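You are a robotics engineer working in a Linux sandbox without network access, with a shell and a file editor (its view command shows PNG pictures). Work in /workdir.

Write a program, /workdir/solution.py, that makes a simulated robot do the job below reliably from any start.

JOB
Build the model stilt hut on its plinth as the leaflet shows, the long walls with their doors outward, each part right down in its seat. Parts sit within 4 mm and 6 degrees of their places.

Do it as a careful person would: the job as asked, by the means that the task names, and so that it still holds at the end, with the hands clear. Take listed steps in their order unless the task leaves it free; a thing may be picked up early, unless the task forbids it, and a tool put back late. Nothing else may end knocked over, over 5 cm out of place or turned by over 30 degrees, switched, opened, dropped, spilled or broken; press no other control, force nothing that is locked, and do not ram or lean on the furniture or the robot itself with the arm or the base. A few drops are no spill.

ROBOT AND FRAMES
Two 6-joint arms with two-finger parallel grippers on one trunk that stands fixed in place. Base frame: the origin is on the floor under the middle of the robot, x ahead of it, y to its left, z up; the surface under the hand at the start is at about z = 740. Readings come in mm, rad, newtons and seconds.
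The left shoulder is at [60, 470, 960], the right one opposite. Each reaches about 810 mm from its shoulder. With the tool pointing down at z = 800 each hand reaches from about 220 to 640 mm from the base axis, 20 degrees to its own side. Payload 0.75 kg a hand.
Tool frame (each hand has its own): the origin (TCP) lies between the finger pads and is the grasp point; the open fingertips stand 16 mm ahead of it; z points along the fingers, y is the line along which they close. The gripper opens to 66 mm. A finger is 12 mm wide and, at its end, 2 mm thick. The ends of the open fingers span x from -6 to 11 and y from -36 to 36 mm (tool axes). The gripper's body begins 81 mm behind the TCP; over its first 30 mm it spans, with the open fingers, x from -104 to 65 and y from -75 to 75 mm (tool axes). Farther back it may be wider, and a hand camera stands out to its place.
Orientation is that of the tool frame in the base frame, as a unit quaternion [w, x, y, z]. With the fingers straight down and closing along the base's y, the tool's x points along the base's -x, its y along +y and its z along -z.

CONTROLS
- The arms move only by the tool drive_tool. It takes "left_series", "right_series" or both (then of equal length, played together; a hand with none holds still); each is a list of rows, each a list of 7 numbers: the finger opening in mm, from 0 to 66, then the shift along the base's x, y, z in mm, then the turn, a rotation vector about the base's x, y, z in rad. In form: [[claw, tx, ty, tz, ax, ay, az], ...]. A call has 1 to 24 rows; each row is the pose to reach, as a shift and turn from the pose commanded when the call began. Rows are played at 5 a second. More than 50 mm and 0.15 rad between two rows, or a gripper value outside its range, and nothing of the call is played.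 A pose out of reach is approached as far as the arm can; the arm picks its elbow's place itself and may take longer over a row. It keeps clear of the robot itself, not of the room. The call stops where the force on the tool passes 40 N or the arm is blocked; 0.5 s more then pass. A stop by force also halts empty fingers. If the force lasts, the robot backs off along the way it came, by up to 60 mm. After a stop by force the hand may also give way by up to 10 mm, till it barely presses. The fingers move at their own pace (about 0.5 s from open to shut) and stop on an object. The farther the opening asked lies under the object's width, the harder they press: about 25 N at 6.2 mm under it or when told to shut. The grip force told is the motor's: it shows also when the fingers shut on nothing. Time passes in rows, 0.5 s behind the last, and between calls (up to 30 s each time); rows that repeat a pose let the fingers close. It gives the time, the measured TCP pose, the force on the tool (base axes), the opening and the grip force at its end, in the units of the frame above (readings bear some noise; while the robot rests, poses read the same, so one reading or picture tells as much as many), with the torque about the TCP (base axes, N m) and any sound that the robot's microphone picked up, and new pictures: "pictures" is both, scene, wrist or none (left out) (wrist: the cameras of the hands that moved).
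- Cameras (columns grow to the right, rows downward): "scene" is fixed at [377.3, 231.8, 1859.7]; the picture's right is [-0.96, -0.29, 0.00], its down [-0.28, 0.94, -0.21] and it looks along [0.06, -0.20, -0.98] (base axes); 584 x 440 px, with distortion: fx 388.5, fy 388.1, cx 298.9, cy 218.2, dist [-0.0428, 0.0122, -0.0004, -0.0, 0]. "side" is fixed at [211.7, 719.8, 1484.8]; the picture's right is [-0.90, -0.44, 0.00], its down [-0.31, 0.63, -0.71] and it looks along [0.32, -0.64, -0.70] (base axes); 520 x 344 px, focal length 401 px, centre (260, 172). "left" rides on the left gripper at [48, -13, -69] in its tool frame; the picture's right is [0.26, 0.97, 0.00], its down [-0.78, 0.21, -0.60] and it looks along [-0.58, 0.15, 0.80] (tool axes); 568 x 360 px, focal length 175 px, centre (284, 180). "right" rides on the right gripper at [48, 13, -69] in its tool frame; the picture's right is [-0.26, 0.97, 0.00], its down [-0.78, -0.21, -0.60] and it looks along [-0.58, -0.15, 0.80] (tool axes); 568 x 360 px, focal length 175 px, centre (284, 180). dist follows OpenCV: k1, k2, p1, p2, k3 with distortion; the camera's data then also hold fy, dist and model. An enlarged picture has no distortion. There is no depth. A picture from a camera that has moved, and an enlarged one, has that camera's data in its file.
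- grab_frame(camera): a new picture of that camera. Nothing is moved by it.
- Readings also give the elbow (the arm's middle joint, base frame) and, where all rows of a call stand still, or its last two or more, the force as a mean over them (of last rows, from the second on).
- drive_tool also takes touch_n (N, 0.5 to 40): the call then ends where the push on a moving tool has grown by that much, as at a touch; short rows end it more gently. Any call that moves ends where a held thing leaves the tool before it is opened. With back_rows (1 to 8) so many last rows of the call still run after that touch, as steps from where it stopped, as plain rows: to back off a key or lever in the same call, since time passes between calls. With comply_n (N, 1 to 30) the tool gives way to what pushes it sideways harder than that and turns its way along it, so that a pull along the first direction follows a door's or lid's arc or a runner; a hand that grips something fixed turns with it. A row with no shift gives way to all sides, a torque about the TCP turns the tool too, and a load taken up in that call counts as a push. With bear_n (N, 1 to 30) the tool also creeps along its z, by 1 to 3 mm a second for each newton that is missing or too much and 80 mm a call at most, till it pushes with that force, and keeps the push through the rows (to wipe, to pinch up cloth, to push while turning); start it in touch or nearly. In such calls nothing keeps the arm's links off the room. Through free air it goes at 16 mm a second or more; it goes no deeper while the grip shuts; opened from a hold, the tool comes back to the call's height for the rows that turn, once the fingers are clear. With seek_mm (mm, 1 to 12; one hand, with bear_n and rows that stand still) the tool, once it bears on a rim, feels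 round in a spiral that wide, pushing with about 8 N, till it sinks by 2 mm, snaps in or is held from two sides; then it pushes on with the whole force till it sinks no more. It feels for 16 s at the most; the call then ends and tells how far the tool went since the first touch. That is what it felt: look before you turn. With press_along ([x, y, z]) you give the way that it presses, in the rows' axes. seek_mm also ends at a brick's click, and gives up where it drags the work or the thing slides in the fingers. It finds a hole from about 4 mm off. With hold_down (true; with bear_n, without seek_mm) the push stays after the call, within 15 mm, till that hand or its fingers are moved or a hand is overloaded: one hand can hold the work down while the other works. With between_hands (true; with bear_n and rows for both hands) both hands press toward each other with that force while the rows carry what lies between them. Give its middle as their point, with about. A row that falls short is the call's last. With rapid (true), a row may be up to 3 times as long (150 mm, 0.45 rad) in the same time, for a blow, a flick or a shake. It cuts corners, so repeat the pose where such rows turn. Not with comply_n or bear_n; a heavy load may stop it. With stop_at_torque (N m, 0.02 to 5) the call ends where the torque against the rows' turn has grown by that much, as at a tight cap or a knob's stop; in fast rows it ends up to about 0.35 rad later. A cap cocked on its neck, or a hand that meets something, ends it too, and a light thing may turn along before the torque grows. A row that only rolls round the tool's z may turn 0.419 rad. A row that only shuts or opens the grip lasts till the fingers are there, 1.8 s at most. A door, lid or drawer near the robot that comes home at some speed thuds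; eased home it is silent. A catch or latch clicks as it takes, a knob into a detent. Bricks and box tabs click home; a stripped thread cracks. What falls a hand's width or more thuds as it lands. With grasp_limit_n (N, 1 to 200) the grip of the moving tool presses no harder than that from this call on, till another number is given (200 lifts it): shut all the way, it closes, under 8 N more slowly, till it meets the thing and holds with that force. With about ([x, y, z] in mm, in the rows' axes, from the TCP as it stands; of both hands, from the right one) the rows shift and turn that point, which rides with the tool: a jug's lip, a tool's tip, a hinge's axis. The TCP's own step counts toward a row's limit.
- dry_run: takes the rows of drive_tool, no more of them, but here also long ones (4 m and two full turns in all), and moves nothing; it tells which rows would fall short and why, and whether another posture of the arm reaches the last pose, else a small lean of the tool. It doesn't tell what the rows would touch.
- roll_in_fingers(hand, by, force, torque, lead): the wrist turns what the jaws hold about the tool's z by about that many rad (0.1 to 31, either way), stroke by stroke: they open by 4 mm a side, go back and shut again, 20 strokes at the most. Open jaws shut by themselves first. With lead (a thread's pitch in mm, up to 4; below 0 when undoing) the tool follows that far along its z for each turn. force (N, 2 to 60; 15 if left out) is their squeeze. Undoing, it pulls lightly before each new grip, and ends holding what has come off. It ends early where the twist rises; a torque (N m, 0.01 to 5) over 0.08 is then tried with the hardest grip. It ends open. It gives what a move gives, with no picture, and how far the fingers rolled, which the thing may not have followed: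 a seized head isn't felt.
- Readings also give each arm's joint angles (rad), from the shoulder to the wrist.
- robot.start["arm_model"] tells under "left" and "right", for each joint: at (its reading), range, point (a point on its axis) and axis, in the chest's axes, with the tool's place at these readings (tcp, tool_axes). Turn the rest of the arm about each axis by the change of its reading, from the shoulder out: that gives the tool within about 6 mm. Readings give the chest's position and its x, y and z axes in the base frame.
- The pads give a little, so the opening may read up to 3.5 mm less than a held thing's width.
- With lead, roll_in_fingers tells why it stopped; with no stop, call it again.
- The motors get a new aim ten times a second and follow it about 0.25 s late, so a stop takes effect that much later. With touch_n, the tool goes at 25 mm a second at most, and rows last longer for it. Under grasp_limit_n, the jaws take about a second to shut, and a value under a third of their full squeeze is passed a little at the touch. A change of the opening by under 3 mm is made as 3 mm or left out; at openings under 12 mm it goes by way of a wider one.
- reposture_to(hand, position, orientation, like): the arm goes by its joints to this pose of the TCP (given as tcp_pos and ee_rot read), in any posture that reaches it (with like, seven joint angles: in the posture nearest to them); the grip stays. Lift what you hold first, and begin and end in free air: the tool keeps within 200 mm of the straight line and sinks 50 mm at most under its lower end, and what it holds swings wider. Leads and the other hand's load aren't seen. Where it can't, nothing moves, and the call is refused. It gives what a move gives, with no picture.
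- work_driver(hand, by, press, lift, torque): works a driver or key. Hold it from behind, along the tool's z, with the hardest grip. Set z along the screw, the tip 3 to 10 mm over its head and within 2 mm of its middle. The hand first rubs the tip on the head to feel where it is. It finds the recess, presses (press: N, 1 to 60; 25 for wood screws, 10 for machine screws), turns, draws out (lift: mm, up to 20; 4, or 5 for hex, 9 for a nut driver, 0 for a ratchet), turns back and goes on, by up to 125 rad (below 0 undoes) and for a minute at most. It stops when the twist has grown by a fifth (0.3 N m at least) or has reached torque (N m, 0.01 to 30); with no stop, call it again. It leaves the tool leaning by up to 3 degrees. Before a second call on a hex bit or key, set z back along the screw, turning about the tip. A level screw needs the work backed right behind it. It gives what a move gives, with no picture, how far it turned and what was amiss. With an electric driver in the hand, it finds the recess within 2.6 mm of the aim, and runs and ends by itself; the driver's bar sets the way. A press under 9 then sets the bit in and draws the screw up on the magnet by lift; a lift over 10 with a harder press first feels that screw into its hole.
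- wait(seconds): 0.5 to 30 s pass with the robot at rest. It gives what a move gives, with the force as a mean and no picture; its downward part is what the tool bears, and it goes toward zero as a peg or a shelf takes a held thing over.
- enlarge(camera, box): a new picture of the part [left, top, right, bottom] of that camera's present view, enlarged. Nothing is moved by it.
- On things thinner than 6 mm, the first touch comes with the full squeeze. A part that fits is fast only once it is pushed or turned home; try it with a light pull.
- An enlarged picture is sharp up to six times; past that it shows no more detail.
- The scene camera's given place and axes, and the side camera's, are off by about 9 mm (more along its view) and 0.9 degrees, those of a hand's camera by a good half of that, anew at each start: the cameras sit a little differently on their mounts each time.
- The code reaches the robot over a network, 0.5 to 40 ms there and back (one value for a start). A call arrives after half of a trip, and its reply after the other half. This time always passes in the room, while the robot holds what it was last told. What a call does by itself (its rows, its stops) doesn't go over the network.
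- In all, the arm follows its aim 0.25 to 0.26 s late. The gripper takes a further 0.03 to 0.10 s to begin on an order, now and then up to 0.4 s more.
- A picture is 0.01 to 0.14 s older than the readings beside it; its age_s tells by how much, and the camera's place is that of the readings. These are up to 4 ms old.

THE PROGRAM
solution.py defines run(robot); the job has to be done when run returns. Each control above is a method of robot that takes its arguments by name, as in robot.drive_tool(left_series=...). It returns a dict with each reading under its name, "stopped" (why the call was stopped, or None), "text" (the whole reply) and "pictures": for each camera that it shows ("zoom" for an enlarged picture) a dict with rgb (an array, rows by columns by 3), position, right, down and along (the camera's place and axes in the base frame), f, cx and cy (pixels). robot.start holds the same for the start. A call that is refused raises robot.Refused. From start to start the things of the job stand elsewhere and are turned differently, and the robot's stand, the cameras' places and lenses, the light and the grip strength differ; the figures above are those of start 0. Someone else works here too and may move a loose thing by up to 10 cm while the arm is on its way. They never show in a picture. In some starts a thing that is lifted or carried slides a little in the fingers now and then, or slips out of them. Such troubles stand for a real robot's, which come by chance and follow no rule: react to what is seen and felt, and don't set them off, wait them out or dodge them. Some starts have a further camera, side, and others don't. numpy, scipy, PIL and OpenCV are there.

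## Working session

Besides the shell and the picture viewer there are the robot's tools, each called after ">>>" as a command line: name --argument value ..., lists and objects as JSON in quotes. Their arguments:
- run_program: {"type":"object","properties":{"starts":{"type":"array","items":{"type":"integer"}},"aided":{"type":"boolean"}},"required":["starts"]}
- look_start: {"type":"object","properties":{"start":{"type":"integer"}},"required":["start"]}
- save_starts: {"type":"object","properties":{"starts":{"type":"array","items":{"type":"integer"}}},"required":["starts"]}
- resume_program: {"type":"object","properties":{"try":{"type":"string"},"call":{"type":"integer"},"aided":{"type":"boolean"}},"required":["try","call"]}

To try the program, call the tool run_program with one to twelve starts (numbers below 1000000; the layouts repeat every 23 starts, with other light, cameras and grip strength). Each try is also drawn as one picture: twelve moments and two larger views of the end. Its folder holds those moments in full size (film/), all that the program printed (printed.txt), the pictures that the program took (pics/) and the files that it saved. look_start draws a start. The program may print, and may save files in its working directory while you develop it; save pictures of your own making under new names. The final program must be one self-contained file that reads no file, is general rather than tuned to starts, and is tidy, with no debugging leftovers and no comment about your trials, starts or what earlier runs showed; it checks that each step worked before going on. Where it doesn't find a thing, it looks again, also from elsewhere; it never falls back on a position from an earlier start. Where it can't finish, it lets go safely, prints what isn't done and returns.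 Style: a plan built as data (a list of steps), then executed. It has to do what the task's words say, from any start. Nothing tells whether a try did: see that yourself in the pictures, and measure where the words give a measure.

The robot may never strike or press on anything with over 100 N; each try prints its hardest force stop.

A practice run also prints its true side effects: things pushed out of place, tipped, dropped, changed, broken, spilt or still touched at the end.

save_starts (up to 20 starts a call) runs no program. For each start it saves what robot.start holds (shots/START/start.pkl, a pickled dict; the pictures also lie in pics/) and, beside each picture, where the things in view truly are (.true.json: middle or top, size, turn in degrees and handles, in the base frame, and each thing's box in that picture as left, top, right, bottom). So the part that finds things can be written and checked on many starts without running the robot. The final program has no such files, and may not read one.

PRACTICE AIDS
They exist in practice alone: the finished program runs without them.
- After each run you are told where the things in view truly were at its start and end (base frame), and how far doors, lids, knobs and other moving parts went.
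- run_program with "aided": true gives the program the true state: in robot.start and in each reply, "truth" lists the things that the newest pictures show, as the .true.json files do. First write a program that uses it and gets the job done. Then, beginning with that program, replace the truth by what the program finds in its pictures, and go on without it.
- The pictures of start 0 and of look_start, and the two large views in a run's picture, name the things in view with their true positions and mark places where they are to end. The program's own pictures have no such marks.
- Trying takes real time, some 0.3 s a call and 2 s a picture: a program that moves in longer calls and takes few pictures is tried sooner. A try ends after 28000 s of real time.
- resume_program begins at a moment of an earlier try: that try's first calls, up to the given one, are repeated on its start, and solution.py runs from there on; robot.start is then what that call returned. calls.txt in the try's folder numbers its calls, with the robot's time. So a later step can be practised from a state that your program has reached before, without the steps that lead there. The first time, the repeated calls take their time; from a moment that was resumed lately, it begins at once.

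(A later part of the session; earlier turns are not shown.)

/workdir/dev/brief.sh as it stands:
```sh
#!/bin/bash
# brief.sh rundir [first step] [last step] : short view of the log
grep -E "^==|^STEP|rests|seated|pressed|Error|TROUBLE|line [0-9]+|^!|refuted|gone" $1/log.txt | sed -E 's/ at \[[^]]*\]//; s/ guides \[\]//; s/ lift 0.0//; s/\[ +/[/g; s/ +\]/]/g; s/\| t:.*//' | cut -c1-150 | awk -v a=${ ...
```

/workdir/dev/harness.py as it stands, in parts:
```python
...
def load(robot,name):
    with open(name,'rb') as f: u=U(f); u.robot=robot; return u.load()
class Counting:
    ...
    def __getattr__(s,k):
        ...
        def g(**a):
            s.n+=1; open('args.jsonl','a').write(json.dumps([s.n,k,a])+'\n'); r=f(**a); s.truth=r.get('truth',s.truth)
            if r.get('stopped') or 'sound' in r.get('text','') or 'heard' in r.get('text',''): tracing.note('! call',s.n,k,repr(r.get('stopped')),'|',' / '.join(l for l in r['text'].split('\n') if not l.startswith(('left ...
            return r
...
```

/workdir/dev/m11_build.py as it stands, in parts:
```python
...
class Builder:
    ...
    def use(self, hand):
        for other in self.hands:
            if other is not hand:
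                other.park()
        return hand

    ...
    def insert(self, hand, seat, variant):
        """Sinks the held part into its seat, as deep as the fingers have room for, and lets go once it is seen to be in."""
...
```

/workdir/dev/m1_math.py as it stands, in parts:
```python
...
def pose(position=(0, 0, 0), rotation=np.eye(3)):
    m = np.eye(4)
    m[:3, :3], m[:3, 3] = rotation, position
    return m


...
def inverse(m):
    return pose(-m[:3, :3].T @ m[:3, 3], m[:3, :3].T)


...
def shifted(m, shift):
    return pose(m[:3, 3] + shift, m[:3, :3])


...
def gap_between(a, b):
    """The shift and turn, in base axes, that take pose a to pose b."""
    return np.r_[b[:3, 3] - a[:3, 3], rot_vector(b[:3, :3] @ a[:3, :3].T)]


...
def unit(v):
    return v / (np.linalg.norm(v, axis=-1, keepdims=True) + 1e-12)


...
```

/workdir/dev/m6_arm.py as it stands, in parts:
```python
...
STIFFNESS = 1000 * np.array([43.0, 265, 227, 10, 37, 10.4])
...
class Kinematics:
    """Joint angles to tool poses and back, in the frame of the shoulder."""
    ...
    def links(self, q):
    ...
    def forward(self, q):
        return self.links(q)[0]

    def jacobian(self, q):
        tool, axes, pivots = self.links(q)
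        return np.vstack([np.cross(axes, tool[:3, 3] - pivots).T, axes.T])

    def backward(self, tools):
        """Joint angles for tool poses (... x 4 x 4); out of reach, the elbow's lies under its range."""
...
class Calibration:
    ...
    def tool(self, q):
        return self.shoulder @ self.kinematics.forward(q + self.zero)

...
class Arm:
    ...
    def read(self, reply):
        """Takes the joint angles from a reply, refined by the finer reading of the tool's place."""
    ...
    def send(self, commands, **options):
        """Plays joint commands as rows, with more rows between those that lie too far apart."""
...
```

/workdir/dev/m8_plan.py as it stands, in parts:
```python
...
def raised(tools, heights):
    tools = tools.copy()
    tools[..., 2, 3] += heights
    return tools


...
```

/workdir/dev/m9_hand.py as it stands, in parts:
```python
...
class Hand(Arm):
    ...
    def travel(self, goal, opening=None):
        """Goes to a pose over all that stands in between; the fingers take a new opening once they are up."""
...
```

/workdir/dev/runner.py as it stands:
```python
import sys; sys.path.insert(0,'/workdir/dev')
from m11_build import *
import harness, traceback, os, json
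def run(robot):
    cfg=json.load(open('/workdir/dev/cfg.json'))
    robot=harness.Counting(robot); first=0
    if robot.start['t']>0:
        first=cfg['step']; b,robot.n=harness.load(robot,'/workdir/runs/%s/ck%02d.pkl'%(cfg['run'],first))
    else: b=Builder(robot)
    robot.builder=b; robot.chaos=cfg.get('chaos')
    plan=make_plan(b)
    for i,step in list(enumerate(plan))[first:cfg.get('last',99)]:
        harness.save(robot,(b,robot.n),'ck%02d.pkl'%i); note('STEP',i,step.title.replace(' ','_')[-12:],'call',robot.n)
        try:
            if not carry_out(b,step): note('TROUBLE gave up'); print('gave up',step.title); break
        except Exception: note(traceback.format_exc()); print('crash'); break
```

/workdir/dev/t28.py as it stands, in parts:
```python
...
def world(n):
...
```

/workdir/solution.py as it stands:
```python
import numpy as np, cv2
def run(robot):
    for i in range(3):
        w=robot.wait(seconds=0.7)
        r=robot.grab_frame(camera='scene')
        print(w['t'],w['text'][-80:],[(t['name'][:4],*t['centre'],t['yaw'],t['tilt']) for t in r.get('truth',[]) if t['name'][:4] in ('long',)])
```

>>> resume_program --try "034_start2" --call 732 --aided true

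```text
start 2: the program ran to its end; ended at 760 s after 6 calls; force stops 0; side effects: hut wall2 is still touched; picture: runs/038_start2/film.png
truly, at the start (base frame, mm): hut plinth middle [572.0, 59.0, 755.0], turned -90.0 degrees; dark stilt middle [389.0, 329.0, 782.0], turned -88.0 degrees; dark stilt middle [391.0, 283.0, 782.0], turned -88.0 degrees; dark stilt middle [392.0, 237.0, 782.0], turned -88.0 degrees; dark stilt middle [394.0, 191.0, 782.0], turned -88.0 degrees; dark beam middle [559.0, 208.0, 754.0], turned -85.0 degrees; deck board middle [771.0, 350.0, 747.0], turned 0.0 degrees; long wall middle [412.0, -161.0, 768.0], turned -110.0 degrees; white end wall middle [554.0, -108.0, 764.0], turned -13.0 degrees; roof half middle [466.0, -381.0, 762.0], turned 6.0 degrees; white railing middle [509.0, -253.0, 756.0], turned -125.0 degrees; dark beam middle [484.0, 310.0, 754.0], turned 43.0 degrees; deck board middle [552.0, 489.0, 747.0], turned 125.0 degrees; long wall middle [514.0, -170.0, 768.0], turned -5.0 degrees; white end wall middle [644.0, -187.0, 764.0], turned 30.0 degrees; roof half middle [730.0, -301.0, 762.0], turned 0.0 degrees
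truly, at the end (base frame, mm): hut plinth middle [539.0, 86.0, 755.0], turned -92.0 degrees; dark stilt middle [522.0, 50.0, 784.0], turned 166.0 degrees; dark stilt middle [526.0, 134.0, 784.0], turned 178.0 degrees; deck board middle [537.0, 91.0, 833.0], turned -92.0 degrees; long wall middle [703.0, 79.0, 769.0], turned 91.0 degrees; white end wall middle [554.0, -108.0, 764.0], turned -13.0 degrees; roof half middle [466.0, -381.0, 762.0], turned 6.0 degrees; white railing middle [509.0, -253.0, 756.0], turned -125.0 degrees; deck board middle [595.0, 88.0, 833.0], turned 88.0 degrees; long wall middle [539.0, 91.0, 866.0], turned -92.0 degrees; white end wall middle [644.0, -187.0, 764.0], turned 30.0 degrees; roof half middle [365.0, -9.0, 762.0], turned -8.0 degrees; white railing middle [630.0, -318.0, 756.0], turned 42.0 degrees; white flag pole middle [408.0, 80.0, 796.0], turned -162.0 degrees; wooden stair middle [576.0, 335.0, 774.0], turned -25.0 degrees; blue boat middle [354.0, -376.0, 752.0], turned 53.0 degrees
758.0 .2, -0.1, 960.0]
chest axes: [[1.0, 0.0, 0.0], [0.0, 1.0, 0.0], [0.0, 0.0, 1.0]] [('long', 703.0, 79.0, 769.0, 91.0, 32), ('long', 539.0, 91.0, 866.0, -92.0, 1)]
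759.3 .2, -0.1, 960.0]
chest axes: [[1.0, 0.0, 0.0], [0.0, 1.0, 0.0], [0.0, 0.0, 1.0]] [('long', 703.0, 79.0, 769.0, 91.0, 32), ('long', 539.0, 91.0, 866.0, -92.0, 1)]
760.5 .2, -0.1, 960.0]
chest axes: [[1.0, 0.0, 0.0], [0.0, 1.0, 0.0], [0.0, 0.0, 1.0]] [('long', 703.0, 79.0, 769.0, 91.0, 32), ('long', 539.0, 91.0, 866.0, -92.0, 1)]
```

```bash
cd /workdir; ls runs/038_start2 runs/038_start2/film; grep -h "^! call" runs/0[23]*/log.txt | cut -c1-60 | wc -l; grep -c "^! call" runs/0[23]*/log.txt | grep -v ":0"
```

```text
runs/038_start2:
calls.txt
film
film.png
pics
printed.txt
solution.py

runs/038_start2/film:
00_754s.png
01_754s.png
02_758s.png
03_758s.png
04_758s.png
05_759s.png
06_759s.png
07_760s.png
08_760s.png
09_760s.png
10_760s.png
11_760s.png
6
runs/030_start7/log.txt:1
runs/032_start16/log.txt:2
runs/032_start4/log.txt:1
runs/034_start2/log.txt:1
runs/034_start9/log.txt:1
```

```bash
cd /workdir && python3 - <<'E'
p='dev/harness.py'; s=open(p).read()
s=s.replace("open('args.jsonl','a').write(json.dumps([s.n,k,a])+'\\n'); r=f(**a);","r=f(**a); record(s,k,a,r);")
s+='''
def record(s,k,a,r):
    keep={n:(v.tolist() if hasattr(v,'tolist') else v) for n,v in r.items() if n.startswith(('left_','right_')) or n in('t','stopped')}
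    b=getattr(s,'builder',None) if 'builder' in s.__dict__ else None
    st={h.name:dict(command=h.command.tolist(),slack=h.slack.state.tolist(),held=h.held and h.held.name) for h in b.hands} if b else None
    with open('calls.jsonl','a') as f: f.write(json.dumps([s.n,k,a,keep,st])+'\\n')
'''
open(p,'w').write(s)
E
cp dev/runner.py solution.py; echo '{"run":"034_start9","step":18,"last":19}' > dev/cfg.json
```

```text
(no output)
```

>>> resume_program --try "034_start9" --call 801

```text
start 9: the program ran to its end; ended at 889 s after 76 calls; force stops 0; side effects: none; picture: runs/039_start9/film.png
truly, at the start (base frame, mm): hut plinth middle [578.0, -20.0, 755.0], turned -90.0 degrees; dark stilt middle [398.0, 255.0, 782.0], turned -97.0 degrees; dark stilt middle [393.0, 210.0, 782.0], turned -97.0 degrees; dark stilt middle [387.0, 164.0, 782.0], turned -97.0 degrees; dark stilt middle [381.0, 118.0, 782.0], turned -97.0 degrees; dark beam middle [402.0, -38.0, 754.0], turned -152.0 degrees; deck board middle [698.0, 241.0, 747.0], turned -168.0 degrees; long wall middle [404.0, -246.0, 768.0], turned -74.0 degrees; white end wall middle [673.0, -226.0, 764.0], turned -42.0 degrees; roof half middle [558.0, -402.0, 762.0], turned -144.0 degrees; white railing middle [455.0, -320.0, 756.0], turned -3.0 degrees; dark beam middle [523.0, 293.0, 754.0], turned 155.0 degrees; deck board middle [671.0, 400.0, 747.0], turned -35.0 degrees; long wall middle [507.0, -237.0, 768.0], turned -109.0 degrees; white end wall middle [576.0, -269.0, 764.0], turned -144.0 degrees; roof half middle [673.0, -363.0, 762.0], turned -5.0 degrees
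truly, at the end (base frame, mm): hut plinth middle [539.0, -24.0, 755.0], turned -94.0 degrees; dark stilt middle [611.0, 18.0, 784.0], turned -20.0 degrees; dark stilt middle [527.0, 24.0, 784.0], turned -16.0 degrees; dark beam middle [564.0, -63.0, 826.0], turned -94.0 degrees; deck board middle [595.0, -23.0, 833.0], turned 86.0 degrees; long wall middle [593.0, -22.0, 862.0], turned 86.0 degrees; white end wall middle [563.0, -62.0, 858.0], turned -94.0 degrees; roof half middle [558.0, -402.0, 762.0], turned -144.0 degrees; white railing middle [573.0, 145.0, 750.0], turned -87.0 degrees; dark beam middle [569.0, 21.0, 826.0], turned -94.0 degrees; deck board middle [538.0, -19.0, 833.0], turned -94.0 degrees; long wall middle [540.0, -19.0, 862.0], turned -94.0 degrees; white end wall middle [569.0, 22.0, 858.0], turned -94.0 degrees; roof half middle [673.0, -363.0, 762.0], turned -5.0 degrees; white railing middle [412.0, -485.0, 756.0], turned 166.0 degrees; white flag pole middle [434.0, 417.0, 796.0], turned -128.0 degrees
```

```bash
cd /workdir && bash dev/brief.sh runs/039_start9 | cut -c1-600; awk '/== left railing/{f=1} f{print}' runs/039_start9/log.txt | grep -v -E "alone|each \[\]|#" | tail -32 | cut -c1-200
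cat > dev/t40.py <<'E'
"joint-level view of recorded calls"
import sys,json; sys.path.insert(0,'/workdir/dev')
from m6_arm import *
np.set_printoptions(suppress=True,precision=1,linewidth=220)
def rows(run,name):
    side=1 if name=='left' else -1; K=Kinematics(side); sh=pose((60,470*side,960)); out=[]
    for l in open('runs/%s/calls.jsonl'%run):
        n,k,a,r,st=json.loads(l)
        if k!='drive_tool' or name+'_series' not in a: continue
        c=np.array(st[name]['command']); row=np.array(a[name+'_series'][-1]); c=pose(c[:3,3]+row[1:4],rot(row[4:])@c[:3,:3])
        qc=K.backward(inverse(sh)@c); q=np.delete(r[name+'_joint angles'],2)
        w,x,y,z=r[name+'_ee_rot']; T=pose(r[name+'_tcp_pos'],Rotation.from_quat([x,y,z,w]).as_matrix())
        miss=gap_between(sh@K.forward(q),T); wt=1/np.array([.1]*3+[.0013]*3); J=K.jacobian(q); S=J*wt[:,None]
        q=q+np.linalg.solve(S.T@S+np.eye(6)/.0007**2,S.T@(miss*wt))
        tau=J.T@np.r_[r[name+'_contact_force'],1000*np.array(r[name+'_torque'])]
        out.append(dict(n=n,rows=len(a[name+'_series']),qc=qc,q=q,tau=tau,slack=np.array(st[name]['slack']),T=T,c=c,t=r['t'],w=r[name+'_grip_width'],held=st[name]['held']))
    return out
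if __name__=='__main__':
    R=rows(sys.argv[1],sys.argv[2]); lo,hi=int(sys.argv[3]),int(sys.argv[4])
    for a,b in zip(R,R[1:]):
        if lo<=b['n']<=hi: print(b['n'],b['rows'],'dc',(1e3*(b['qc']-a['qc'])).round().astype(int),'dq',(1e3*(b['q']-a['q'])).round().astype(int),'lag',(1e3*(b['qc']-b['q'])).round().astype(int),'tq/K',(-1e3*b['tau']/STIFFNESS).round().astype(int),'est',(1e3*b['slack'][[1,7,2,8,4,10]]).round().astype(int))
    print(R[-1]['q'])
E
python3 dev/t40.py 039_start9 left 835 877
```

```text
18 c801 |== RELAY railing right cost 7.58 tilt 0.0 t 806.3 | rests -1.77 |== left railing left cost 3.32 tilt 23.0 t 842.5 | rests 4.31 seen [[-0.1, 0.6, 3.9], [-0.2, 0.6, 4.0]] | seated 0.59 [0.32 -0.12 0.25 0.04 -0.7 -0.1]
  look railing [  0.92 122.76] all [  0.84 301.72] bias [-0.12 -0.17  0.82  0.13  0.01  0.17] sd [0.77 0.86 0.06 0.05 0.05 0.27]
  hover 0.68 3.38
  hover 0.4 -0.09
  look railing [  0.92 124.56] all [  0.83 289.44] bias [ 0.06 -0.28  1.    0.16  0.02  0.21] sd [0.69 0.74 0.06 0.05 0.05 0.27]
  hover 1.19 3.75
  hover 1.77 0.81
  hover 1.44 0.75
  lower 4.75 [ 0.64 -0.48  7.01] [-0.13  0.19 -0.27] [-0.6  1.6  3.2] None
  lower 1.75 [ 0.48 -0.27  3.28] [-0.21  0.38 -0.37] [-3.8  4.8  3. ] None
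  lower -0.0 [1.15 0.22 1.24] [-0.13  0.43 -0.26] [-3.9  4.7  4.5] None
  lower -1.5 [ 0.35  0.31 -1.46] [-0.11  0.62 -0.38] [-4.6  6.   3.3] None
  gripped 10.8 11.7 [-1.43 -1.13  1.53 -0.01  0.    0.  ]
  look railing [  0.86 204.44] all [  0.87 969.08] bias [ 0.31 -0.21  0.51  0.04 -0.04 -0.2 ] sd [0.16 0.96 0.83 1.19 0.4  0.19]
  in hand [-2.86  2.58 -3.29  4.3   3.46 -0.29]
  hover 0.69 -0.87
  each [('deck', True, 0.57, 14)]
  look railing [  0.94 192.76] all [  0.88 972.88] bias [ 0.49 -0.38  0.32  0.08 -0.09 -0.17] sd [0.13 0.86 0.8  1.09 0.36 0.15]
  in hand [-3.06  2.45 -3.35  4.14  3.85 -0.18]
  hover 0.59 0.58
  lower 1.55 [-0.32  0.11  1.54] [-0.21  0.05  0.06] [ 14.3 -15.7  -0.8] None
  lower -0.0 [-0.13 -0.24  1.45] [-0.25 -0.   -0.1 ] [ 12.7 -14.7  -1.8] None
  lower -1.5 [-0.18 -0.13  0.21] [-0.17 -0.06 -0.22] [ 13.5 -14.8  -0.5] None
  peck [0. 0.] [-0.15  0.18  4.35] 4.31
  each [('deck', True, 0.44, 11)]
  look railing [  0.99 213.16] all [  0.86 996.04] bias [ 0.23 -0.37  0.54  0.05 -0.2  -0.19] sd [0.13 0.81 0.83 1.06 0.36 0.14]
  in hand [-3.13  2.46 -3.35  3.99  4.06 -0.09]
  rests 4.31 seen [[-0.1, 0.6, 3.9], [-0.2, 0.6, 4.0]] lift 0.0
  lower 0.4 [ 0.65 -0.23  2.48] [-0.48 -0.49 -0.16] [ 15.2 -17.1   0.1] None
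  lower -1.1 [ 1.08 -0.02  2.11] [-0.48 -0.65 -0.19] [ 14.8 -16.    0.7] None
  lower -2.6 [ 1.11 -0.38  0.3 ] [-0.93 -0.81 -0.35] [ 14.3 -16.3   0.1] None
  look railing [  0.59 399.68] all [   0.89 1098.44] bias [ 0.38 -0.27  0.52  0.05 -0.14 -0.12] sd [0.21 0.64 0.93 0.85 0.37 0.17]
  seated 0.59 [ 0.32 -0.12  0.25  0.04 -0.7  -0.1 ]
837 6 dc [ -85  173  -76   41 -150  356] dq [ -85  171  -71   45 -155  348] lag [ -1  -5 -15  -4  -4  13] tq/K [-11  -3 -16  21 -61   7] est [-7  8 -4  4  1  1]
840 1 dc [  0  13   1  16 -26 -18] dq [  0  15  -3  11 -20  -2] lag [ -1  -7 -11   0 -11  -3] tq/K [  9  -1 -15  34 -59   4] est [-11   6  -9   5  -2   2]
841 1 dc [  0   8   1   3  -8 -14] dq [ -1   8   0   5  -8 -18] lag [  0  -7  -9  -2 -11   1] tq/K [  4   0 -13  24 -53   2] est [-13   6  -5   5  -7   2]
844 1 dc [ 0  9  0  9 -7 -7] dq [ 0 10 -2  0 -9  0] lag [ 0 -8 -7  7 -9 -6] tq/K [ -3   2  -9  15 -41   5] est [-13   6  -4   5  -8   2]
845 1 dc [ 0  7  1  6 -5 -8] dq [  0   6   0   5 -11  -5] lag [ 0 -7 -7  8 -3 -9] tq/K [  0   3  -4  11 -24   4] est [-14   6  -2   5  -8   2]
846 1 dc [-3 -1  0  3  9 -4] dq [ 0  0  0  5  0 -5] lag [-4 -8 -7  6  6 -7] tq/K [  1   1   1 -10   5  -6] est [-13   6  -6   5  -4   2]
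847 1 dc [ 0  6  0  3  2 -3] dq [ 0  1  0  1  2 -1] lag [-4 -3 -7  7  6 -8] tq/K [3 6 2 7 1 8] est [-13   6  -6   5   0   6]
848 1 dc [  0   6   0   3 -17  -3] dq [ -2   7   0  11  -5 -12] lag [-2 -4 -8 -1 -6  1] tq/K [-13   2  -6  11 -29   9] est [-13   6  -6   5   0   6]
849 1 dc [-2  4  0 10 -3  0] dq [-1  4 -1  0 -2  0] lag [-2 -5 -7  8 -7  1] tq/K [-15   5  -4   6 -27  11] est [-13   6  -6   5   0   6]
850 1 dc [ -1   4   0   7  -1 -19] dq [ 0  5  0  7 -2 -7] lag [ -3  -7  -7   8  -6 -10] tq/K [-13   2  -8  10 -34   7] est [-13   6  -6   5   0   6]
851 2 dc [0 0 0 0 0 0] dq [-2  1  0  5  0 -8] lag [-1 -8 -7  3 -6 -2] tq/K [-14   2  -8   8 -33   3] est [-13   6  -6   5   0   6]
852 4 dc [ -2 -50  -6 -20  50  29] dq [ -3 -20  -2 -11  44  18] lag [ -1 -38 -11  -6   0   9] tq/K [  8 -10  -1   5  19  -4] est [-13   6  -6   5   0   6]
853 24 dc [ -40 -128 -359 -208  519 -943] dq [ -38 -160 -356 -215  521 -933] lag [ -3  -6 -14   0  -1  -2] tq/K [  4  -6 -21  12 -89  -1] est [-13   6  -6   5   0   6]
854 24 dc [  -95   209  -377  -284   202 -2907] dq [  -95   211  -379  -281   203 -2903] lag [ -3  -8 -12  -3  -2  -5] tq/K [  0  -2  -8 -20 -49  -3] est [-13   6  -6   5   0   6]
855 16 dc [ -32   60  130 -112 -172 -892] dq [ -34   70  126 -117 -173 -896] lag [ -1 -18  -8   2  -1  -1] tq/K [-20   3   5  -4  21   2] est [-13   6  -6   5   0   6]
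858 3 dc [  39  -27   43 -120  -31   56] dq [  38   -3   35 -112  -27   54] lag [  0 -43   0  -6  -5   1] tq/K [-42   0  15  -9  98   0] est [-23   5 -10   3   5   6]
859 1 dc [ 0 -1  0 -6 -2  6] dq [ 0  0  0 -9  0  4] lag [  0 -44   0  -3  -7   4] tq/K [-46   1  18  -9 109  -7] est [-32  10  -2   3   1   6]
862 1 dc [  0   2  14  -2 -13   2] dq [  0  -1  11  -3 -13   5] lag [  0 -41   3  -2  -6   0] tq/K [-50   3  19  -1 112   0] est [-34  10   0   3   0   6]
863 4 dc [0 0 0 0 0 0] dq [ 1 -2  8  0 -7  0] lag [  0 -40  -6  -2   1   0] tq/K [-36   1  17   7 105  -2] est [-33  10   0   3   0   6]
864 1 dc [  0   0  19  -4 -21   7] dq [  0   0  11  -2 -12   7] lag [  0 -39   3  -5  -7   0] tq/K [-33   4  19  13 102  -5] est [-33  10   0   3   0   6]
865 1 dc [ 0  0  6 -1 -7  0] dq [ 0  0  1  0 -3 -2] lag [  0 -39   7  -5 -11   2] tq/K [-37   1  15  -1  92  -4] est [-33  10   0   3   0   6]
866 1 dc [ 0  0  6 -1 -7  4] dq [ 0  0  5 -2 -5  0] lag [  0 -39   9  -4 -13   6] tq/K [-31   4  18  16  96  -5] est [-33  10   0   3   0   6]
869 1 dc [ 0  0  6 -3 -6  0] dq [  0  -1   9  -8 -12   7] lag [ -1 -38   5   0  -8  -1] tq/K [-39   6  22  25 110  -4] est [-33  10   0   3   0   6]
870 1 dc [ 0  0  8  0 -8  5] dq [ 0 -1  4 -3 -5  2] lag [  0 -37   9   3 -11   2] tq/K [-31   8  22  33 107  -7] est [-33  10   0   3   0   6]
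871 1 dc [ 0  0  8 -1 -9 -1] dq [ -1  -6  19   0 -21   5] lag [  1 -31  -1   2   0  -4] tq/K [-39   6  21  27 104  -1] est [-33  10   0   3   0   6]
872 1 dc [-1  0  0  0  0  0] dq [ 0 -1  1  0  0  0] lag [  0 -30  -3   2   1  -4] tq/K [-37   8  22  37 104   1] est [-33  10   0   3   0   6]
873 2 dc [0 0 0 0 0 0] dq [ 0 -1  0  2  6  0] lag [  0 -29  -3   0  -6  -4] tq/K [-18  -5  -1 -21  17   4] est [-33  10   0   3   0   6]
874 4 dc [0 0 0 0 0 0] dq [0 0 0 0 0 0] lag [  0 -29  -3   0  -6  -4] tq/K [ 3 -4  1  8 20  3] est [-33  10   0   3   0   6]
875 4 dc [  0 -30 -29  11  51 -24] dq [  0 -15 -17  10  45 -24] lag [  0 -44 -15   1   0  -4] tq/K [  5 -13  -7 -29   5  -2] est [-33  10   0   3   0   6]
[ 0.8  0.9  0.9 -0.5  1.1 -2.3]
```

```bash
cd /workdir && python3 - <<'E'
import sys,json; sys.path.insert(0,'dev')
from t40 import *
K=Kinematics(1); R={r['n']:r for r in rows('039_start9','left')}
prev=None
for l in open('runs/039_start9/calls.jsonl'):
    n,k,a,r,st=json.loads(l)
    if n in R:
        b=R[n]; tool,axes,piv=K.links(b['q']); F=np.array(r['left_contact_force']); T=np.array(r['left_torque'])
        Jw=np.cross(axes[:3],piv[3]-piv[:3])
        if prev is not None and n>=840: print(n,'dq',(1e3*(b['q']-prev['q'])).round().astype(int),'lag',(1e3*(b['qc']-b['q'])).round().astype(int),'tau',np.round(-Jw@F/1000,1),'wrist',(-100*axes[3:]@T).round().astype(int),F,(100*T).round())
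        prev=b
E
```

```text
840 dq [  0  15  -3  11 -20  -2] lag [ -1  -7 -11   0 -11  -3] tau [ 0.7  1.9 -1.2] wrist [  7 -19   4] [-5.8 11.1  3.3] [19.  6. -5.]
841 dq [ -1   8   0   5  -8 -18] lag [  0  -7  -9  -2 -11   1] tau [ 0.5  1.9 -1. ] wrist [  5 -22   2] [-5.4  9.7  3.5] [20. 10. -5.]
844 dq [ 0 10 -2  0 -9  0] lag [ 0 -8 -7  7 -9 -6] tau [ 0.2  1.9 -0.5] wrist [  6 -23   5] [-4.5  7.4  3.7] [20. 11. -8.]
845 dq [  0   6   0   5 -11  -5] lag [ 0 -7 -7  8 -3 -9] tau [ 0.2  1.7 -0. ] wrist [  6 -23   4] [-2.5  4.4  3.3] [20. 10. -7.]
846 dq [ 0  0  0  5  0 -5] lag [-4 -8 -7  6  6 -7] tau [-0.   0.2  0.1] wrist [-9 19 -7] [-0.2  0.2  0.4] [-19.  -6.   8.]
847 dq [ 0  1  0  1  2 -1] lag [-4 -3 -7  7  6 -8] tau [0.2 1.6 0.5] wrist [8 8 8] [-0.6  1.6  3.2] [ -3. -10.  -5.]
848 dq [ -2   7   0  11  -5 -12] lag [-2 -4 -8 -1 -6  1] tau [-0.2  1.5 -0.3] wrist [ 12 -17   9] [-3.8  4.8  3. ] [19.  2. -9.]
849 dq [-1  4 -1  0 -2  0] lag [-2 -5 -7  8 -7  1] tau [-0.3  2.2  0.1] wrist [ 13 -20  12] [-3.9  4.7  4.5] [ 19.   5. -13.]
850 dq [ 0  5  0  7 -2 -7] lag [ -3  -7  -7   8  -6 -10] tau [-0.2  1.6 -0.5] wrist [ 9 -8  7] [-4.6  6.   3.3] [11. -1. -6.]
851 dq [-2  1  0  5  0 -8] lag [-1 -8 -7  3 -6 -2] tau [-0.3  1.8 -0.7] wrist [ 8 21  3] [-5.6  7.1  3.7] [ -8. -21.   5.]
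852 dq [ -3 -20  -2 -11  44  18] lag [ -1 -38 -11  -6   0   9] tau [ 0.1 -3.4 -0.8] wrist [-6 22 -4] [ 3.  -4.1 -6.8] [-19. -10.   7.]
853 dq [ -38 -160 -356 -215  521 -933] lag [ -3  -6 -14   0  -1  -2] tau [ 0.3  1.7 -1.4] wrist [-6 23 -1] [-10.   14.6  -3.2] [-22.  -9.   1.]
854 dq [  -95   211  -379  -281   203 -2903] lag [ -3  -8 -12  -3  -2  -5] tau [-0.3  1.2  0. ] wrist [ -9 -14  -3] [-6.2  6.  -0.7] [ 4. 16.  3.]
855 dq [ -34   70  126 -117 -173 -896] lag [ -1 -18  -8   2  -1  -1] tau [-0.6  0.1  0.4] wrist [ 6 -2  2] [ 1.9 -3.4  0.9] [ 5. -3.  0.]
858 dq [  38   -3   35 -112  -27   54] lag [  0 -43   0  -6  -5   1] tau [-0.3 -3.4  0.2] wrist [ -6 -10   0] [ 13.  -15.3  -2.3] [ 4. 11.  3.]
859 dq [ 0  0  0 -9  0  4] lag [  0 -44   0  -3  -7   4] tau [-0.3 -3.3  0.4] wrist [-12 -17  -8] [ 14.5 -17.1  -1.7] [ 4. 17. 12.]
862 dq [  0  -1  11  -3 -13   5] lag [  0 -41   3  -2  -6   0] tau [-0.4 -3.   0.7] wrist [ -8 -21   0] [ 14.9 -17.7  -1.3] [11. 19.  7.]
863 dq [ 1 -2  8  0 -7  0] lag [  0 -40  -6  -2   1   0] tau [ 0.1 -3.2  0.4] wrist [-7 -5 -2] [ 14.3 -15.8  -2. ] [-1.  8.  2.]
864 dq [  0   0  11  -2 -12   7] lag [  0 -39   3  -5  -7   0] tau [ 0.1 -2.5  0.8] wrist [-12 -22  -5] [ 14.3 -15.7  -0.8] [ 8. 21. 11.]
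865 dq [ 0  0  1  0 -3 -2] lag [  0 -39   7  -5 -11   2] tau [-0.2 -2.9  0.4] wrist [ -8 -21  -4] [ 12.7 -14.7  -1.8] [10. 17. 11.]
866 dq [ 0  0  5 -2 -5  0] lag [  0 -39   9  -4 -13   6] tau [ 0.1 -2.2  0.9] wrist [-11 -21  -5] [ 13.5 -14.8  -0.5] [ 8. 20. 11.]
869 dq [  0  -1   9  -8 -12   7] lag [ -1 -38   5   0  -8  -1] tau [ 0.  -2.   1.3] wrist [ -9 -25  -4] [ 15.2 -17.1   0.1] [12. 20. 12.]
870 dq [ 0 -1  4 -3 -5  2] lag [  0 -37   9   3 -11   2] tau [ 0.2 -1.6  1.4] wrist [-11 -19  -7] [ 14.8 -16.    0.7] [ 6. 17. 12.]
871 dq [ -1  -6  19   0 -21   5] lag [  1 -31  -1   2   0  -4] tau [-0.1 -1.9  1.3] wrist [ -4 -24  -2] [ 14.3 -16.3   0.1] [15. 16. 11.]
872 dq [ 0 -1  1  0  0  0] lag [  0 -30  -3   2   1  -4] tau [ 0.  -1.5  1.4] wrist [  0 -14   1] [ 14.  -15.7   0.6] [10.  8.  5.]
873 dq [ 0 -1  0  2  6  0] lag [  0 -29  -3   0  -6  -4] tau [-0.4 -1.8 -0.7] wrist [ 8 22  4] [ 1.3 -2.5 -2.8] [-11. -17. -12.]
874 dq [0 0 0 0 0 0] lag [  0 -29  -3   0  -6  -4] tau [ 0.5 -1.6 -0.5] wrist [ 7 17  3] [ 3.2 -2.3 -2.3] [ -8. -14.  -9.]
875 dq [  0 -15 -17  10  45 -24] lag [  0 -44 -15   1   0  -4] tau [ 0.4 -3.4 -1.7] wrist [ 5 25 -3] [ 1.3 -0.5 -5.9] [-16. -20.  -7.]
```

```bash
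cd /workdir && cat > dev/x2.py <<'E'
import sys; sys.path.insert(0,'/workdir/dev')
from m11_build import *
import harness, json
def run(robot):
    robot=harness.Counting(robot); b,robot.n=harness.load(robot,'/workdir/runs/034_start9/ck18.pkl'); robot.builder=b
    h=b.use(b.hands[0]); q=np.array([0.8,0.9,0.9,-0.5,1.1,-2.3]); q[0]=0.2
    h.travel(raised(h.truth.tool(q),60),20)
    def step(d,rows=1,op=None):
        if op: h.opening=op
        row=[h.opening,*map(float,d),0.,0.,0.]
        h.read(robot.drive_tool(left_series=[row]*rows)); h.command=shifted(h.command,d)
    z=np.zeros(3); R=unit((h.hand.world[:3,3]-h.shoulder[:3,3])*(1,1,0))
    print(robot.n)
    for i in range(6): step(-3*UP)
    for r in (1,1,1,2,2,4,4): step(z,r)
    for op in (30,20,30): step(z,2,op)
    print(robot.n)
    for i in range(14): step(-1*UP)
    for r in (1,1,2): step(z,r)
    for i in range(6): step(-1*UP,3)
    print(robot.n)
    for i in range(14): step(2*UP)
    for i in range(10): step(-0.7*R)
    for i in range(10): step(0.7*R)
    print(robot.n)
E
cp dev/x2.py solution.py
cat > dev/t41.py <<'E'
import sys,json; sys.path.insert(0,'/workdir/dev')
from t40 import *
def full(run,name):
    K=Kinematics(1 if name=='left' else -1); R={r['n']:r for r in rows(run,name)}
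    for l in open('runs/%s/calls.jsonl'%run):
        n,k,a,r,st=json.loads(l)
        if n in R:
            b=R[n]; tool,axes,piv=K.links(b['q']); F=np.array(r[name+'_contact_force']); T=np.array(r[name+'_torque'])
            b['tau']=np.r_[-np.cross(axes[:3],piv[3]-piv[:3])@F/1000,-axes[3:]@T]; b['J']=K.jacobian(b['q']); b['F']=F; b['Tq']=T
    return list(R.values())
if __name__=='__main__':
    R=full(sys.argv[1],sys.argv[2]); lo,hi=int(sys.argv[3]),int(sys.argv[4]); KK=np.array([43,200,227,10,37,10.4]); I=lambda v:' '.join('%3d'%round(x) for x in v)
    for a,b in zip(R,R[1:]):
        dev=b['tau']/KK-(b['qc']-b['q'])
        if lo<=b['n']<=hi: print(b['n'],b['rows'],'dc',np.round(b['c'][:3,3]-a['c'][:3,3],1)[[0,2]],'|dq',I(1e3*(b['q']-a['q'])),'|tq',I(1e3*b['tau']/KK),'|dev',I(1e3*dev),'|',np.round(b['J'][:3]@dev,1),I(1e3*b['J'][3:]@dev))
E
```

```text
(no output)
```

>>> resume_program --try "034_start9" --call 801

```text
start 9: the program ran to its end; ended at 876 s after 76 calls; force stops 0; side effects: none; picture: runs/040_start9/film.png
truly, at the start (base frame, mm): hut plinth middle [578.0, -20.0, 755.0], turned -90.0 degrees; dark stilt middle [398.0, 255.0, 782.0], turned -97.0 degrees; dark stilt middle [393.0, 210.0, 782.0], turned -97.0 degrees; dark stilt middle [387.0, 164.0, 782.0], turned -97.0 degrees; dark stilt middle [381.0, 118.0, 782.0], turned -97.0 degrees; dark beam middle [402.0, -38.0, 754.0], turned -152.0 degrees; deck board middle [698.0, 241.0, 747.0], turned -168.0 degrees; long wall middle [404.0, -246.0, 768.0], turned -74.0 degrees; white end wall middle [673.0, -226.0, 764.0], turned -42.0 degrees; roof half middle [558.0, -402.0, 762.0], turned -144.0 degrees; white railing middle [455.0, -320.0, 756.0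], turned -3.0 degrees; dark beam middle [523.0, 293.0, 754.0], turned 155.0 degrees; deck board middle [671.0, 400.0, 747.0], turned -35.0 degrees; long wall middle [507.0, -237.0, 768.0], turned -109.0 degrees; white end wall middle [576.0, -269.0, 764.0], turned -144.0 degrees; roof half middle [673.0, -363.0, 762.0], turned -5.0 degrees
truly, at the end (base frame, mm): hut plinth middle [539.0, -24.0, 755.0], turned -94.0 degrees; dark stilt middle [527.0, 24.0, 784.0], turned -16.0 degrees; dark stilt middle [522.0, -60.0, 784.0], turned -170.0 degrees; deck board middle [595.0, -23.0, 833.0], turned 86.0 degrees; long wall middle [593.0, -22.0, 862.0], turned 86.0 degrees; white end wall middle [563.0, -62.0, 858.0], turned -94.0 degrees; roof half middle [558.0, -402.0, 762.0], turned -144.0 degrees; white railing middle [455.0, -320.0, 756.0], turned -3.0 degrees; deck board middle [538.0, -19.0, 833.0], turned -94.0 degrees; long wall middle [540.0, -19.0, 862.0], turned -94.0 degrees; white end wall middle [569.0, 22.0, 858.0], turned -94.0 degrees; roof half middle [673.0, -363.0, 762.0], turned -5.0 degrees; white railing middle [412.0, -485.0, 756.0], turned 166.0 degrees; white flag pole middle [434.0, 417.0, 796.0], turned -128.0 degrees; wooden stair middle [493.0, 163.0, 774.0], turned -11.0 degrees; blue boat middle [491.0, -470.0, 752.0], turned -45.0 degrees
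804
820
843
877
```

```bash
cd /workdir && python3 dev/t41.py 040_start9 left 800 900
```

```text
804 2 dc [ 4.5 -5. ] |dq -17  26 -32  -7   1 -40 |tq   3   7  -5   3   7   0 |dev   2  18   1  10  11  -2 | [ -3.6  -1.8 -12.8]  -3  31   2
805 1 dc [ 0. -3.] |dq   0   2  -2   0   0   0 |tq   1  11   1   4  -6   0 |dev  -1  23  -3  12   6  -5 | [ -2.2  -1.1 -14.5]  -5  30   0
806 1 dc [ 0. -3.] |dq   0   2   0   0  -9   2 |tq   4  10   5  -2  -6   1 |dev   2  22  -6   8   5  -7 | [ -1.1  -2.  -12.2]  -1  24  -5
807 1 dc [ 0. -3.] |dq   0   3   4   0  -8   4 |tq  -7  12   7  -4  -7  -1 |dev  -9  26  -7   7   3  -9 | [ -0.5   4.9 -14.1]   1  26   3
808 1 dc [ 0. -3.] |dq   0   0  21  -8 -12  10 |tq  -5   7   5 -11  -5  -1 |dev  -7  20   5  -7   0  -4 | [ -1.7   5.9 -13.2]  13  25   3
809 1 dc [ 0. -3.] |dq   0   0   1   0  -4   2 |tq   8   7   4 -12  -7   0 |dev   6  18  -1  -7   3  -5 | [ -1.2  -2.4 -10. ]  12  19 -10
810 1 dc [ 0. -3.] |dq   0   1   8  -1 -10   5 |tq  -6   7   6 -10  -6   1 |dev  -8  17   1  -5   1  -3 | [ -0.9   6.2 -10.6]  10  19   5
811 1 dc [0. 0.] |dq   0   0   1  -2   0   0 |tq  -1   8   5  -9  -6  -2 |dev  -3  18   2  -6   1  -7 | [ -1.3   2.8 -11.2]  12  22  -4
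812 1 dc [0. 0.] |dq   0   0   0   0   0   0 |tq   1   9   6 -10  -7  -4 |dev  -1  19   2  -6   0  -8 | [ -1.3   2.  -12. ]  13  23  -7
813 1 dc [0. 0.] |dq   0   0   2   0  -1   0 |tq   2  10   6 -10  -7   1 |dev   0  20   4  -6  -1  -3 | [ -1.7   1.2 -13.3]  11  23  -4
814 2 dc [0. 0.] |dq   0   1   0   0   0   0 |tq   0   5   4 -10  -5  -4 |dev  -2  16   2  -6   0  -8 | [ -1.2   2.5 -10. ]  12  20  -6
815 2 dc [0. 0.] |dq   0   0   0   0   0   0 |tq   1   9   5 -11  -5  -2 |dev  -1  20   4  -8   1  -6 | [ -1.8   2.1 -13. ]  14  25  -5
816 4 dc [0. 0.] |dq   0   0   1   0   0   0 |tq  11   8   4  -4  -5   1 |dev   9  19   4  -1   0  -2 | [ -2.4  -5.1 -13. ]   6  24 -11
817 4 dc [0. 0.] |dq   0   0   0   0   0   0 |tq  -7   6   3  -7  -5  -2 |dev  -9  17   3  -4   1  -6 | [ -1.3   6.3 -11.3]  10  22   3
818 2 dc [0. 0.] |dq   0   0   0   0   0   2 |tq   3  10   4  -6  -5   1 |dev   1  22   4  -2   1  -1 | [ -2.2   0.1 -14.4]   8  25  -2
819 2 dc [0. 0.] |dq   0   0   0   0   0   0 |tq  16   8   1   2   0   2 |dev  15  20   2   6   5   0 | [ -3.3  -9.3 -13.8]   0  27 -11
820 2 dc [0. 0.] |dq   0   0   1   0  -1   0 |tq   1   5   4  -3  -7   2 |dev  -1  17   5   1  -3   0 | [ -1.6   0.4 -12. ]   2  19  -1
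821 1 dc [ 0. -1.] |dq   0   0   6   0  -6   5 |tq -11   4   5 -11  -5  -8 |dev -12  15  10  -8  -4  -6 | [ -1.6   8.8 -12.2]  13  22   3
822 1 dc [ 0. -1.] |dq   0   0   1   0  -1   0 |tq  -7   7   5  -9  -6  -2 |dev  -9  18   8  -5  -4  -2 | [ -1.6   6.5 -13.5]  10  22   5
823 1 dc [ 0. -1.] |dq   0   0   1   0  -3   2 |tq   0   4   5 -12  -6  -1 |dev  -1  14   8  -7  -4  -1 | [ -1.4   2.  -10.8]  10  17  -2
824 1 dc [ 0. -1.] |dq   0   1   0   0  -1   0 |tq  -5   9   5  -8  -5  -2 |dev  -7  19   6  -2  -2  -3 | [ -1.7   4.8 -13.6]   7  23   3
825 1 dc [ 0. -1.] |dq   0   0   0   0   0   0 |tq   6  10   5 -12  -7  -3 |dev   4  20   4  -6  -1  -5 | [ -1.8  -1.2 -12.9]  12  23 -10
826 1 dc [ 0. -1.] |dq   0   1   8  -2  -6   5 |tq   1   5   6  -9  -7   2 |dev  -1  15  11  -5  -5   4 | [ -2.2   1.4 -12.4]   7  19   1
827 1 dc [ 0. -1.] |dq   0   0   0  -1  -2   0 |tq   0  10   5 -14  -6  -3 |dev  -1  20   8 -11  -3  -3 | [ -2.1   2.6 -14. ]  16  24  -5
828 1 dc [ 0. -1.] |dq   0   0   0   0   0   2 |tq   5  12   5  -8  -6  -2 |dev   4  21   7  -4  -1  -1 | [ -2.7  -1.3 -14.6]  10  26  -6
829 1 dc [ 0. -1.] |dq   0   1   3   0  -5   1 |tq  -2  11   4  -9  -4   1 |dev  -4  21   6  -5  -2   2 | [ -2.2   3.7 -14.5]   9  24   4
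830 1 dc [ 0. -1.] |dq   0   0   0   0   0   0 |tq  -3   9   2 -11  -5  -1 |dev  -4  18   3  -6  -1  -2 | [ -1.5   3.9 -12. ]  11  20   1
831 1 dc [ 0. -1.] |dq   0   1   1  -1  -3   0 |tq   5  10   4  -8  -5  -2 |dev   4  19   4  -3  -1  -4 | [ -2.1  -1.3 -12.9]   9  23  -8
832 1 dc [ 0. -1.] |dq   0   0   0   0   0   0 |tq  -8   8   4 -11  -6  -1 |dev -10  17   2  -6   0  -4 | [ -1.1   7.2 -10.4]  11  19   5
833 1 dc [ 0. -1.] |dq   0   0   8  -2  -7   6 |tq  11   4   5 -10  -7  -3 |dev  11  12   9  -6  -5  -2 | [-2.  -5.4 -9.5]  10  16 -16
834 1 dc [ 0. -1.] |dq   0   0   0   0   0   0 |tq  -4  10   3  -5  -5   0 |dev  -4  17   6  -1  -1   0 | [ -2.1   3.3 -12. ]   5  21   4
835 1 dc [0. 0.] |dq   0   0   1   0   0   0 |tq  -3  10   4  -7  -7   1 |dev  -4  17   8  -3  -2   0 | [ -2.2   3.2 -12.6]   7  21   2
836 1 dc [0. 0.] |dq   0   1   0   0   0   0 |tq   1   5   2  -6  -6  -2 |dev   0  12   5  -3  -2  -2 | [-1.6  0.5 -9. ]   6  16  -3
837 2 dc [0. 0.] |dq   0   0   0   0   0   0 |tq  -8   6   2  -8  -5   0 |dev  -9  13   6  -4  -1   0 | [-1.5  6.5 -9.6]   7  17   8
838 3 dc [ 0. -1.] |dq   0   1   1   0  -5   1 |tq  -3  10   7  -8  -6   2 |dev  -5  17   9  -4  -4   2 | [ -2.2   4.  -13.5]   8  21   4
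839 3 dc [ 0. -1.] |dq   0   0   2   0  -1   0 |tq   6   8   1  -8  -2   1 |dev   5  14   4  -3   1  -1 | [ -2.1  -2.1 -10. ]   7  18  -6
840 3 dc [ 0. -1.] |dq   0   1   0   0   0   0 |tq  -6  11   4  -8  -7  -4 |dev  -7  17   5  -2  -2  -7 | [ -1.7   5.2 -11.9]   8  22   0
841 3 dc [ 0. -1.] |dq   0   2   4  -2  -4   4 |tq   1   7   5  -9  -6  -3 |dev   0  14   8  -4  -3  -3 | [ -2.2   0.8 -11. ]   9  20  -5
842 3 dc [ 0. -1.] |dq   0   0   5  -2  -4   3 |tq  -2   8   6  -9  -6  -1 |dev  -2  15  12  -6  -5   0 | [ -2.6   2.7 -12.5]   9  21  -1
843 3 dc [ 0. -1.] |dq   0   2   0   0   0  -1 |tq   8  10   2  -9  -3  -3 |dev   7  18   6  -6   1  -3 | [ -3.   -3.  -12.7]  11  24 -11
844 1 dc [0. 2.] |dq   0   1  -1   0   0   0 |tq   2   8   1 -10   5  -5 |dev   1  18   8  -8   4  -3 | [ -3.7   1.6 -13.6]  15  29  -3
845 1 dc [0. 2.] |dq   0   0   1   0   2   0 |tq  12   3  -3  -2   7  -2 |dev  11  15   9  -1   3   3 | [ -4.   -5.7 -12.2]   5  24  -7
846 1 dc [0. 2.] |dq   0   0  -1   0   5  -3 |tq  13   6  -5   2   7   0 |dev  12  19  10   2   4   5 | [ -4.9  -6.7 -15.5]   3  30  -5
847 1 dc [0. 2.] |dq   0   0   0   0   3   0 |tq  -5   2  -6   4   6   0 |dev  -6  17  12   2   1   7 | [ -4.2   4.  -14.8]   1  27  13
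848 1 dc [0. 2.] |dq   0   0  -6   2   5  -4 |tq  -5  -1  -7   9   6   1 |dev  -6  16   9   8   2   7 | [ -3.7   3.2 -13.7]  -5  25  14
849 1 dc [0. 2.] |dq   0   0  -7   0   7  -3 |tq  -1   0  -5   8   6   3 |dev  -1  18   7   6   4   9 | [ -4.    0.8 -14.1]  -3  26  13
850 1 dc [0. 2.] |dq   0   0  -3   2   5  -4 |tq   8  -2  -6  10   7   1 |dev   7  18   7  10   5   6 | [ -4.6  -4.9 -14.4]  -6  29   2
851 1 dc [0. 2.] |dq  -1  -1  -2   2   4  -1 |tq  18  -1  -6   6   6   0 |dev  16  19  10   6   4   7 | [ -5.3 -10.  -15.9]  -2  31  -8
852 1 dc [0. 2.] |dq   1   0  -3   0   4  -2 |tq   1  -4  -6   7   7  -4 |dev   1  18  11   7   3   3 | [ -4.7  -0.4 -15.7]  -1  32   5
853 1 dc [0. 2.] |dq  -1   0  -2   1   5  -3 |tq   8  -7  -7   8   6   5 |dev   7  16  13   8   2  12 | [ -4.9  -4.9 -14.8]  -6  27   5
854 1 dc [0. 2.] |dq   0   0  -5   0   5  -2 |tq   3  -3  -5   7   6   3 |dev   2  21  13   6   3  11 | [ -5.3  -1.4 -17.9]  -2  33   9
855 1 dc [0. 2.] |dq   0   0   0   1   2  -3 |tq  -1 -11  -7  12   7   1 |dev  -2  14  15  11   0   9 | [ -4.8   0.4 -14.8]  -8  28  12
856 1 dc [0. 2.] |dq   0   0  -9   2   7  -5 |tq  -3  -7  -6  10   6   4 |dev  -4  19  12  10   1  10 | [ -4.5   1.5 -16.9]  -6  30  14
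857 1 dc [0. 2.] |dq   0   0  -3   0   5  -2 |tq   1  -7  -6   8   7   0 |dev   0  20  13   7   2   7 | [ -5.   -0.4 -17.6]  -2  33   8
858 1 dc [-0.7  0. ] |dq   0   0   0   0   0   0 |tq   5  -6  -5   6   5   1 |dev   4  24   7   6   4   6 | [ -4.3  -2.6 -18. ]   0  33   4
859 1 dc [-0.7  0. ] |dq   0   0   0   0   0   0 |tq   9 -12   0  -1  -2  -1 |dev   8  22   5   0  -1   2 | [ -2.7  -4.4 -15. ]   5  25  -6
860 1 dc [-0.7  0. ] |dq   0   0   9   0  -3   0 |tq  -9 -19   2   0  -7   2 |dev -10  19   8   2  -6   3 | [ -1.8   6.2 -14.3]   1  21  11
861 1 dc [-0.7  0. ] |dq   0   0   0   0   0   0 |tq  13 -18   2   0  -6   0 |dev  11  23   1   3  -2   0 | [ -2.   -7.2 -14.9]   2  23 -12
862 1 dc [-0.7  0. ] |dq   0  -5  14   0  -7   4 |tq  -7 -19   2  -9  -6  -1 |dev  -9  20   8  -7  -6   1 | [ -1.6   6.6 -14.5]  10  21   6
863 1 dc [-0.7  0. ] |dq   0  -1   2   0  -1   0 |tq   2 -16   3  -6  -6   0 |dev   0  26   4  -3  -5   0 | [ -1.8   0.5 -17. ]   8  25  -3
864 1 dc [-0.7  0. ] |dq   0  -7  10   0  -2   3 |tq  12 -17   3 -10  -6  -3 |dev  10  22   7  -6  -4  -2 | [ -2.5  -5.  -15.3]  11  25 -14
865 1 dc [-0.7  0. ] |dq   0  -1   1   0   0   0 |tq -10 -18   3  -6  -7   2 |dev -12  25   1  -1  -2   1 | [ -1.    7.9 -15. ]   5  22  12
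866 1 dc [-0.7  0. ] |dq   0  -5  13  -2  -7   4 |tq   2 -17   3  -9  -7  -1 |dev   0  23   7  -6  -6   1 | [ -2.    0.9 -16.1]  10  23  -3
867 1 dc [-0.7  0. ] |dq   0  -5   6   0  -1   1 |tq  12 -19   2  -9  -6  -1 |dev  10  20   5  -5  -3   0 | [ -2.1  -4.9 -13.6]   9  21 -12
868 1 dc [0.7 0. ] |dq   0  -1   1   0  -1   0 |tq   2 -12  -1  -9  -2  -3 |dev   1  23  10  -6  -4  -1 | [ -2.8   0.9 -16.5]  11  27  -4
869 1 dc [0.7 0. ] |dq   0   0  -6   0   4   0 |tq   1  -8  -7  -5   6  -3 |dev  -1  23   5  -2   5   1 | [ -3.6   1.6 -15.6]   8  31   4
870 1 dc [0.7 0. ] |dq   0  -1  -9  -1   5  -2 |tq   3  -4  -6  -1   6   0 |dev   2  22   4   0   8   5 | [ -3.8  -0.4 -15.3]   5  30   6
871 1 dc [0.7 0. ] |dq   0   0  -1   0   0   0 |tq  -5  -4  -5  -1   2  -1 |dev  -6  19  10   0   0   6 | [ -3.4   4.4 -15. ]   4  26  12
872 1 dc [0.7 0. ] |dq   0  -1 -12   0   5  -4 |tq  -6   0  -6   4   6   0 |dev  -7  19   4   5   7   5 | [ -3.2   4.2 -13.3]  -1  27  15
873 1 dc [0.7 0. ] |dq   0   0  -6   0   2  -2 |tq   2   1  -7   6   7   1 |dev   1  16   4   7   7   6 | [ -3.4  -1.  -11.9]  -3  24   8
874 1 dc [0.7 0. ] |dq   0   0   0   0   0   0 |tq   2   1  -7   9   7   6 |dev   2  12  11   9   4  12 | [ -4.2  -1.9 -12.1]  -7  23  11
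875 1 dc [0.7 0. ] |dq   0   0 -10   1   5  -1 |tq   1   7  -5   9   6   1 |dev   1  14  10  10   5   8 | [ -4.2  -1.1 -13.3]  -6  27  10
876 1 dc [0.7 0. ] |dq   0   7 -12   0   4  -4 |tq  -4  10  -4   9   6   4 |dev  -3  21   7   9   6   9 | [ -4.1   1.5 -16.1]  -5  31  15
877 1 dc [0.7 0. ] |dq   0   3  -7   2   3  -3 |tq -12   8  -5   8   6   2 |dev -12  18   7   9   7   6 | [ -3.5   6.9 -14.3]  -5  29  22
```

```bash
cd /workdir && cat > dev/x2.py <<'E'
import sys; sys.path.insert(0,'/workdir/dev')
from m11_build import *
import harness, json
def run(robot):
    robot=harness.Counting(robot); b,robot.n=harness.load(robot,'/workdir/runs/034_start9/ck18.pkl'); robot.builder=b
    h=b.use(b.hands[0]); q=np.array([0.8,0.9,0.9,-0.5,1.1,-2.3]); q[0]=0.2
    h.travel(raised(h.truth.tool(q),60),20)
    def step(d,ws=()):
        q=h.kinematics.backward(inverse(h.shoulder)@shifted(h.command,d)); s=-np.sign(q[1]-h.q[1]+0.022)
        h.send([q+np.eye(6)[1]*s*w*1e-3 for w in ws]+[q])
    z=np.zeros(3); R=unit((h.hand.world[:3,3]-h.shoulder[:3,3])*(1,1,0))
    for ws in ((7,),(10,0,10)):
        print(robot.n)
        for i in range(3): step(-4*UP,ws)
        for i in range(14): step(-1*UP,ws)
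        for i in range(3): step(6*UP,ws)
        for i in range(8): step(-0.7*R,ws)
        for i in range(8): step(0.7*R,ws)
    print(robot.n)
E
cp dev/x2.py solution.py
python3 - <<'E'
p='dev/t41.py'; s=open(p).read()
s=s[:s.index("        if lo<=")]+"        if lo<=b['n']<=hi: print(b['n'],'dc',I(1e3*(b['qc']-a['qc'])[[1,2,4]]),'|dq',I(1e3*(b['q']-a['q'])),'|lag',I(1e3*(b['qc']-b['q'])))\n"
open(p,'w').write(s)
E
```

```text
(no output)
```

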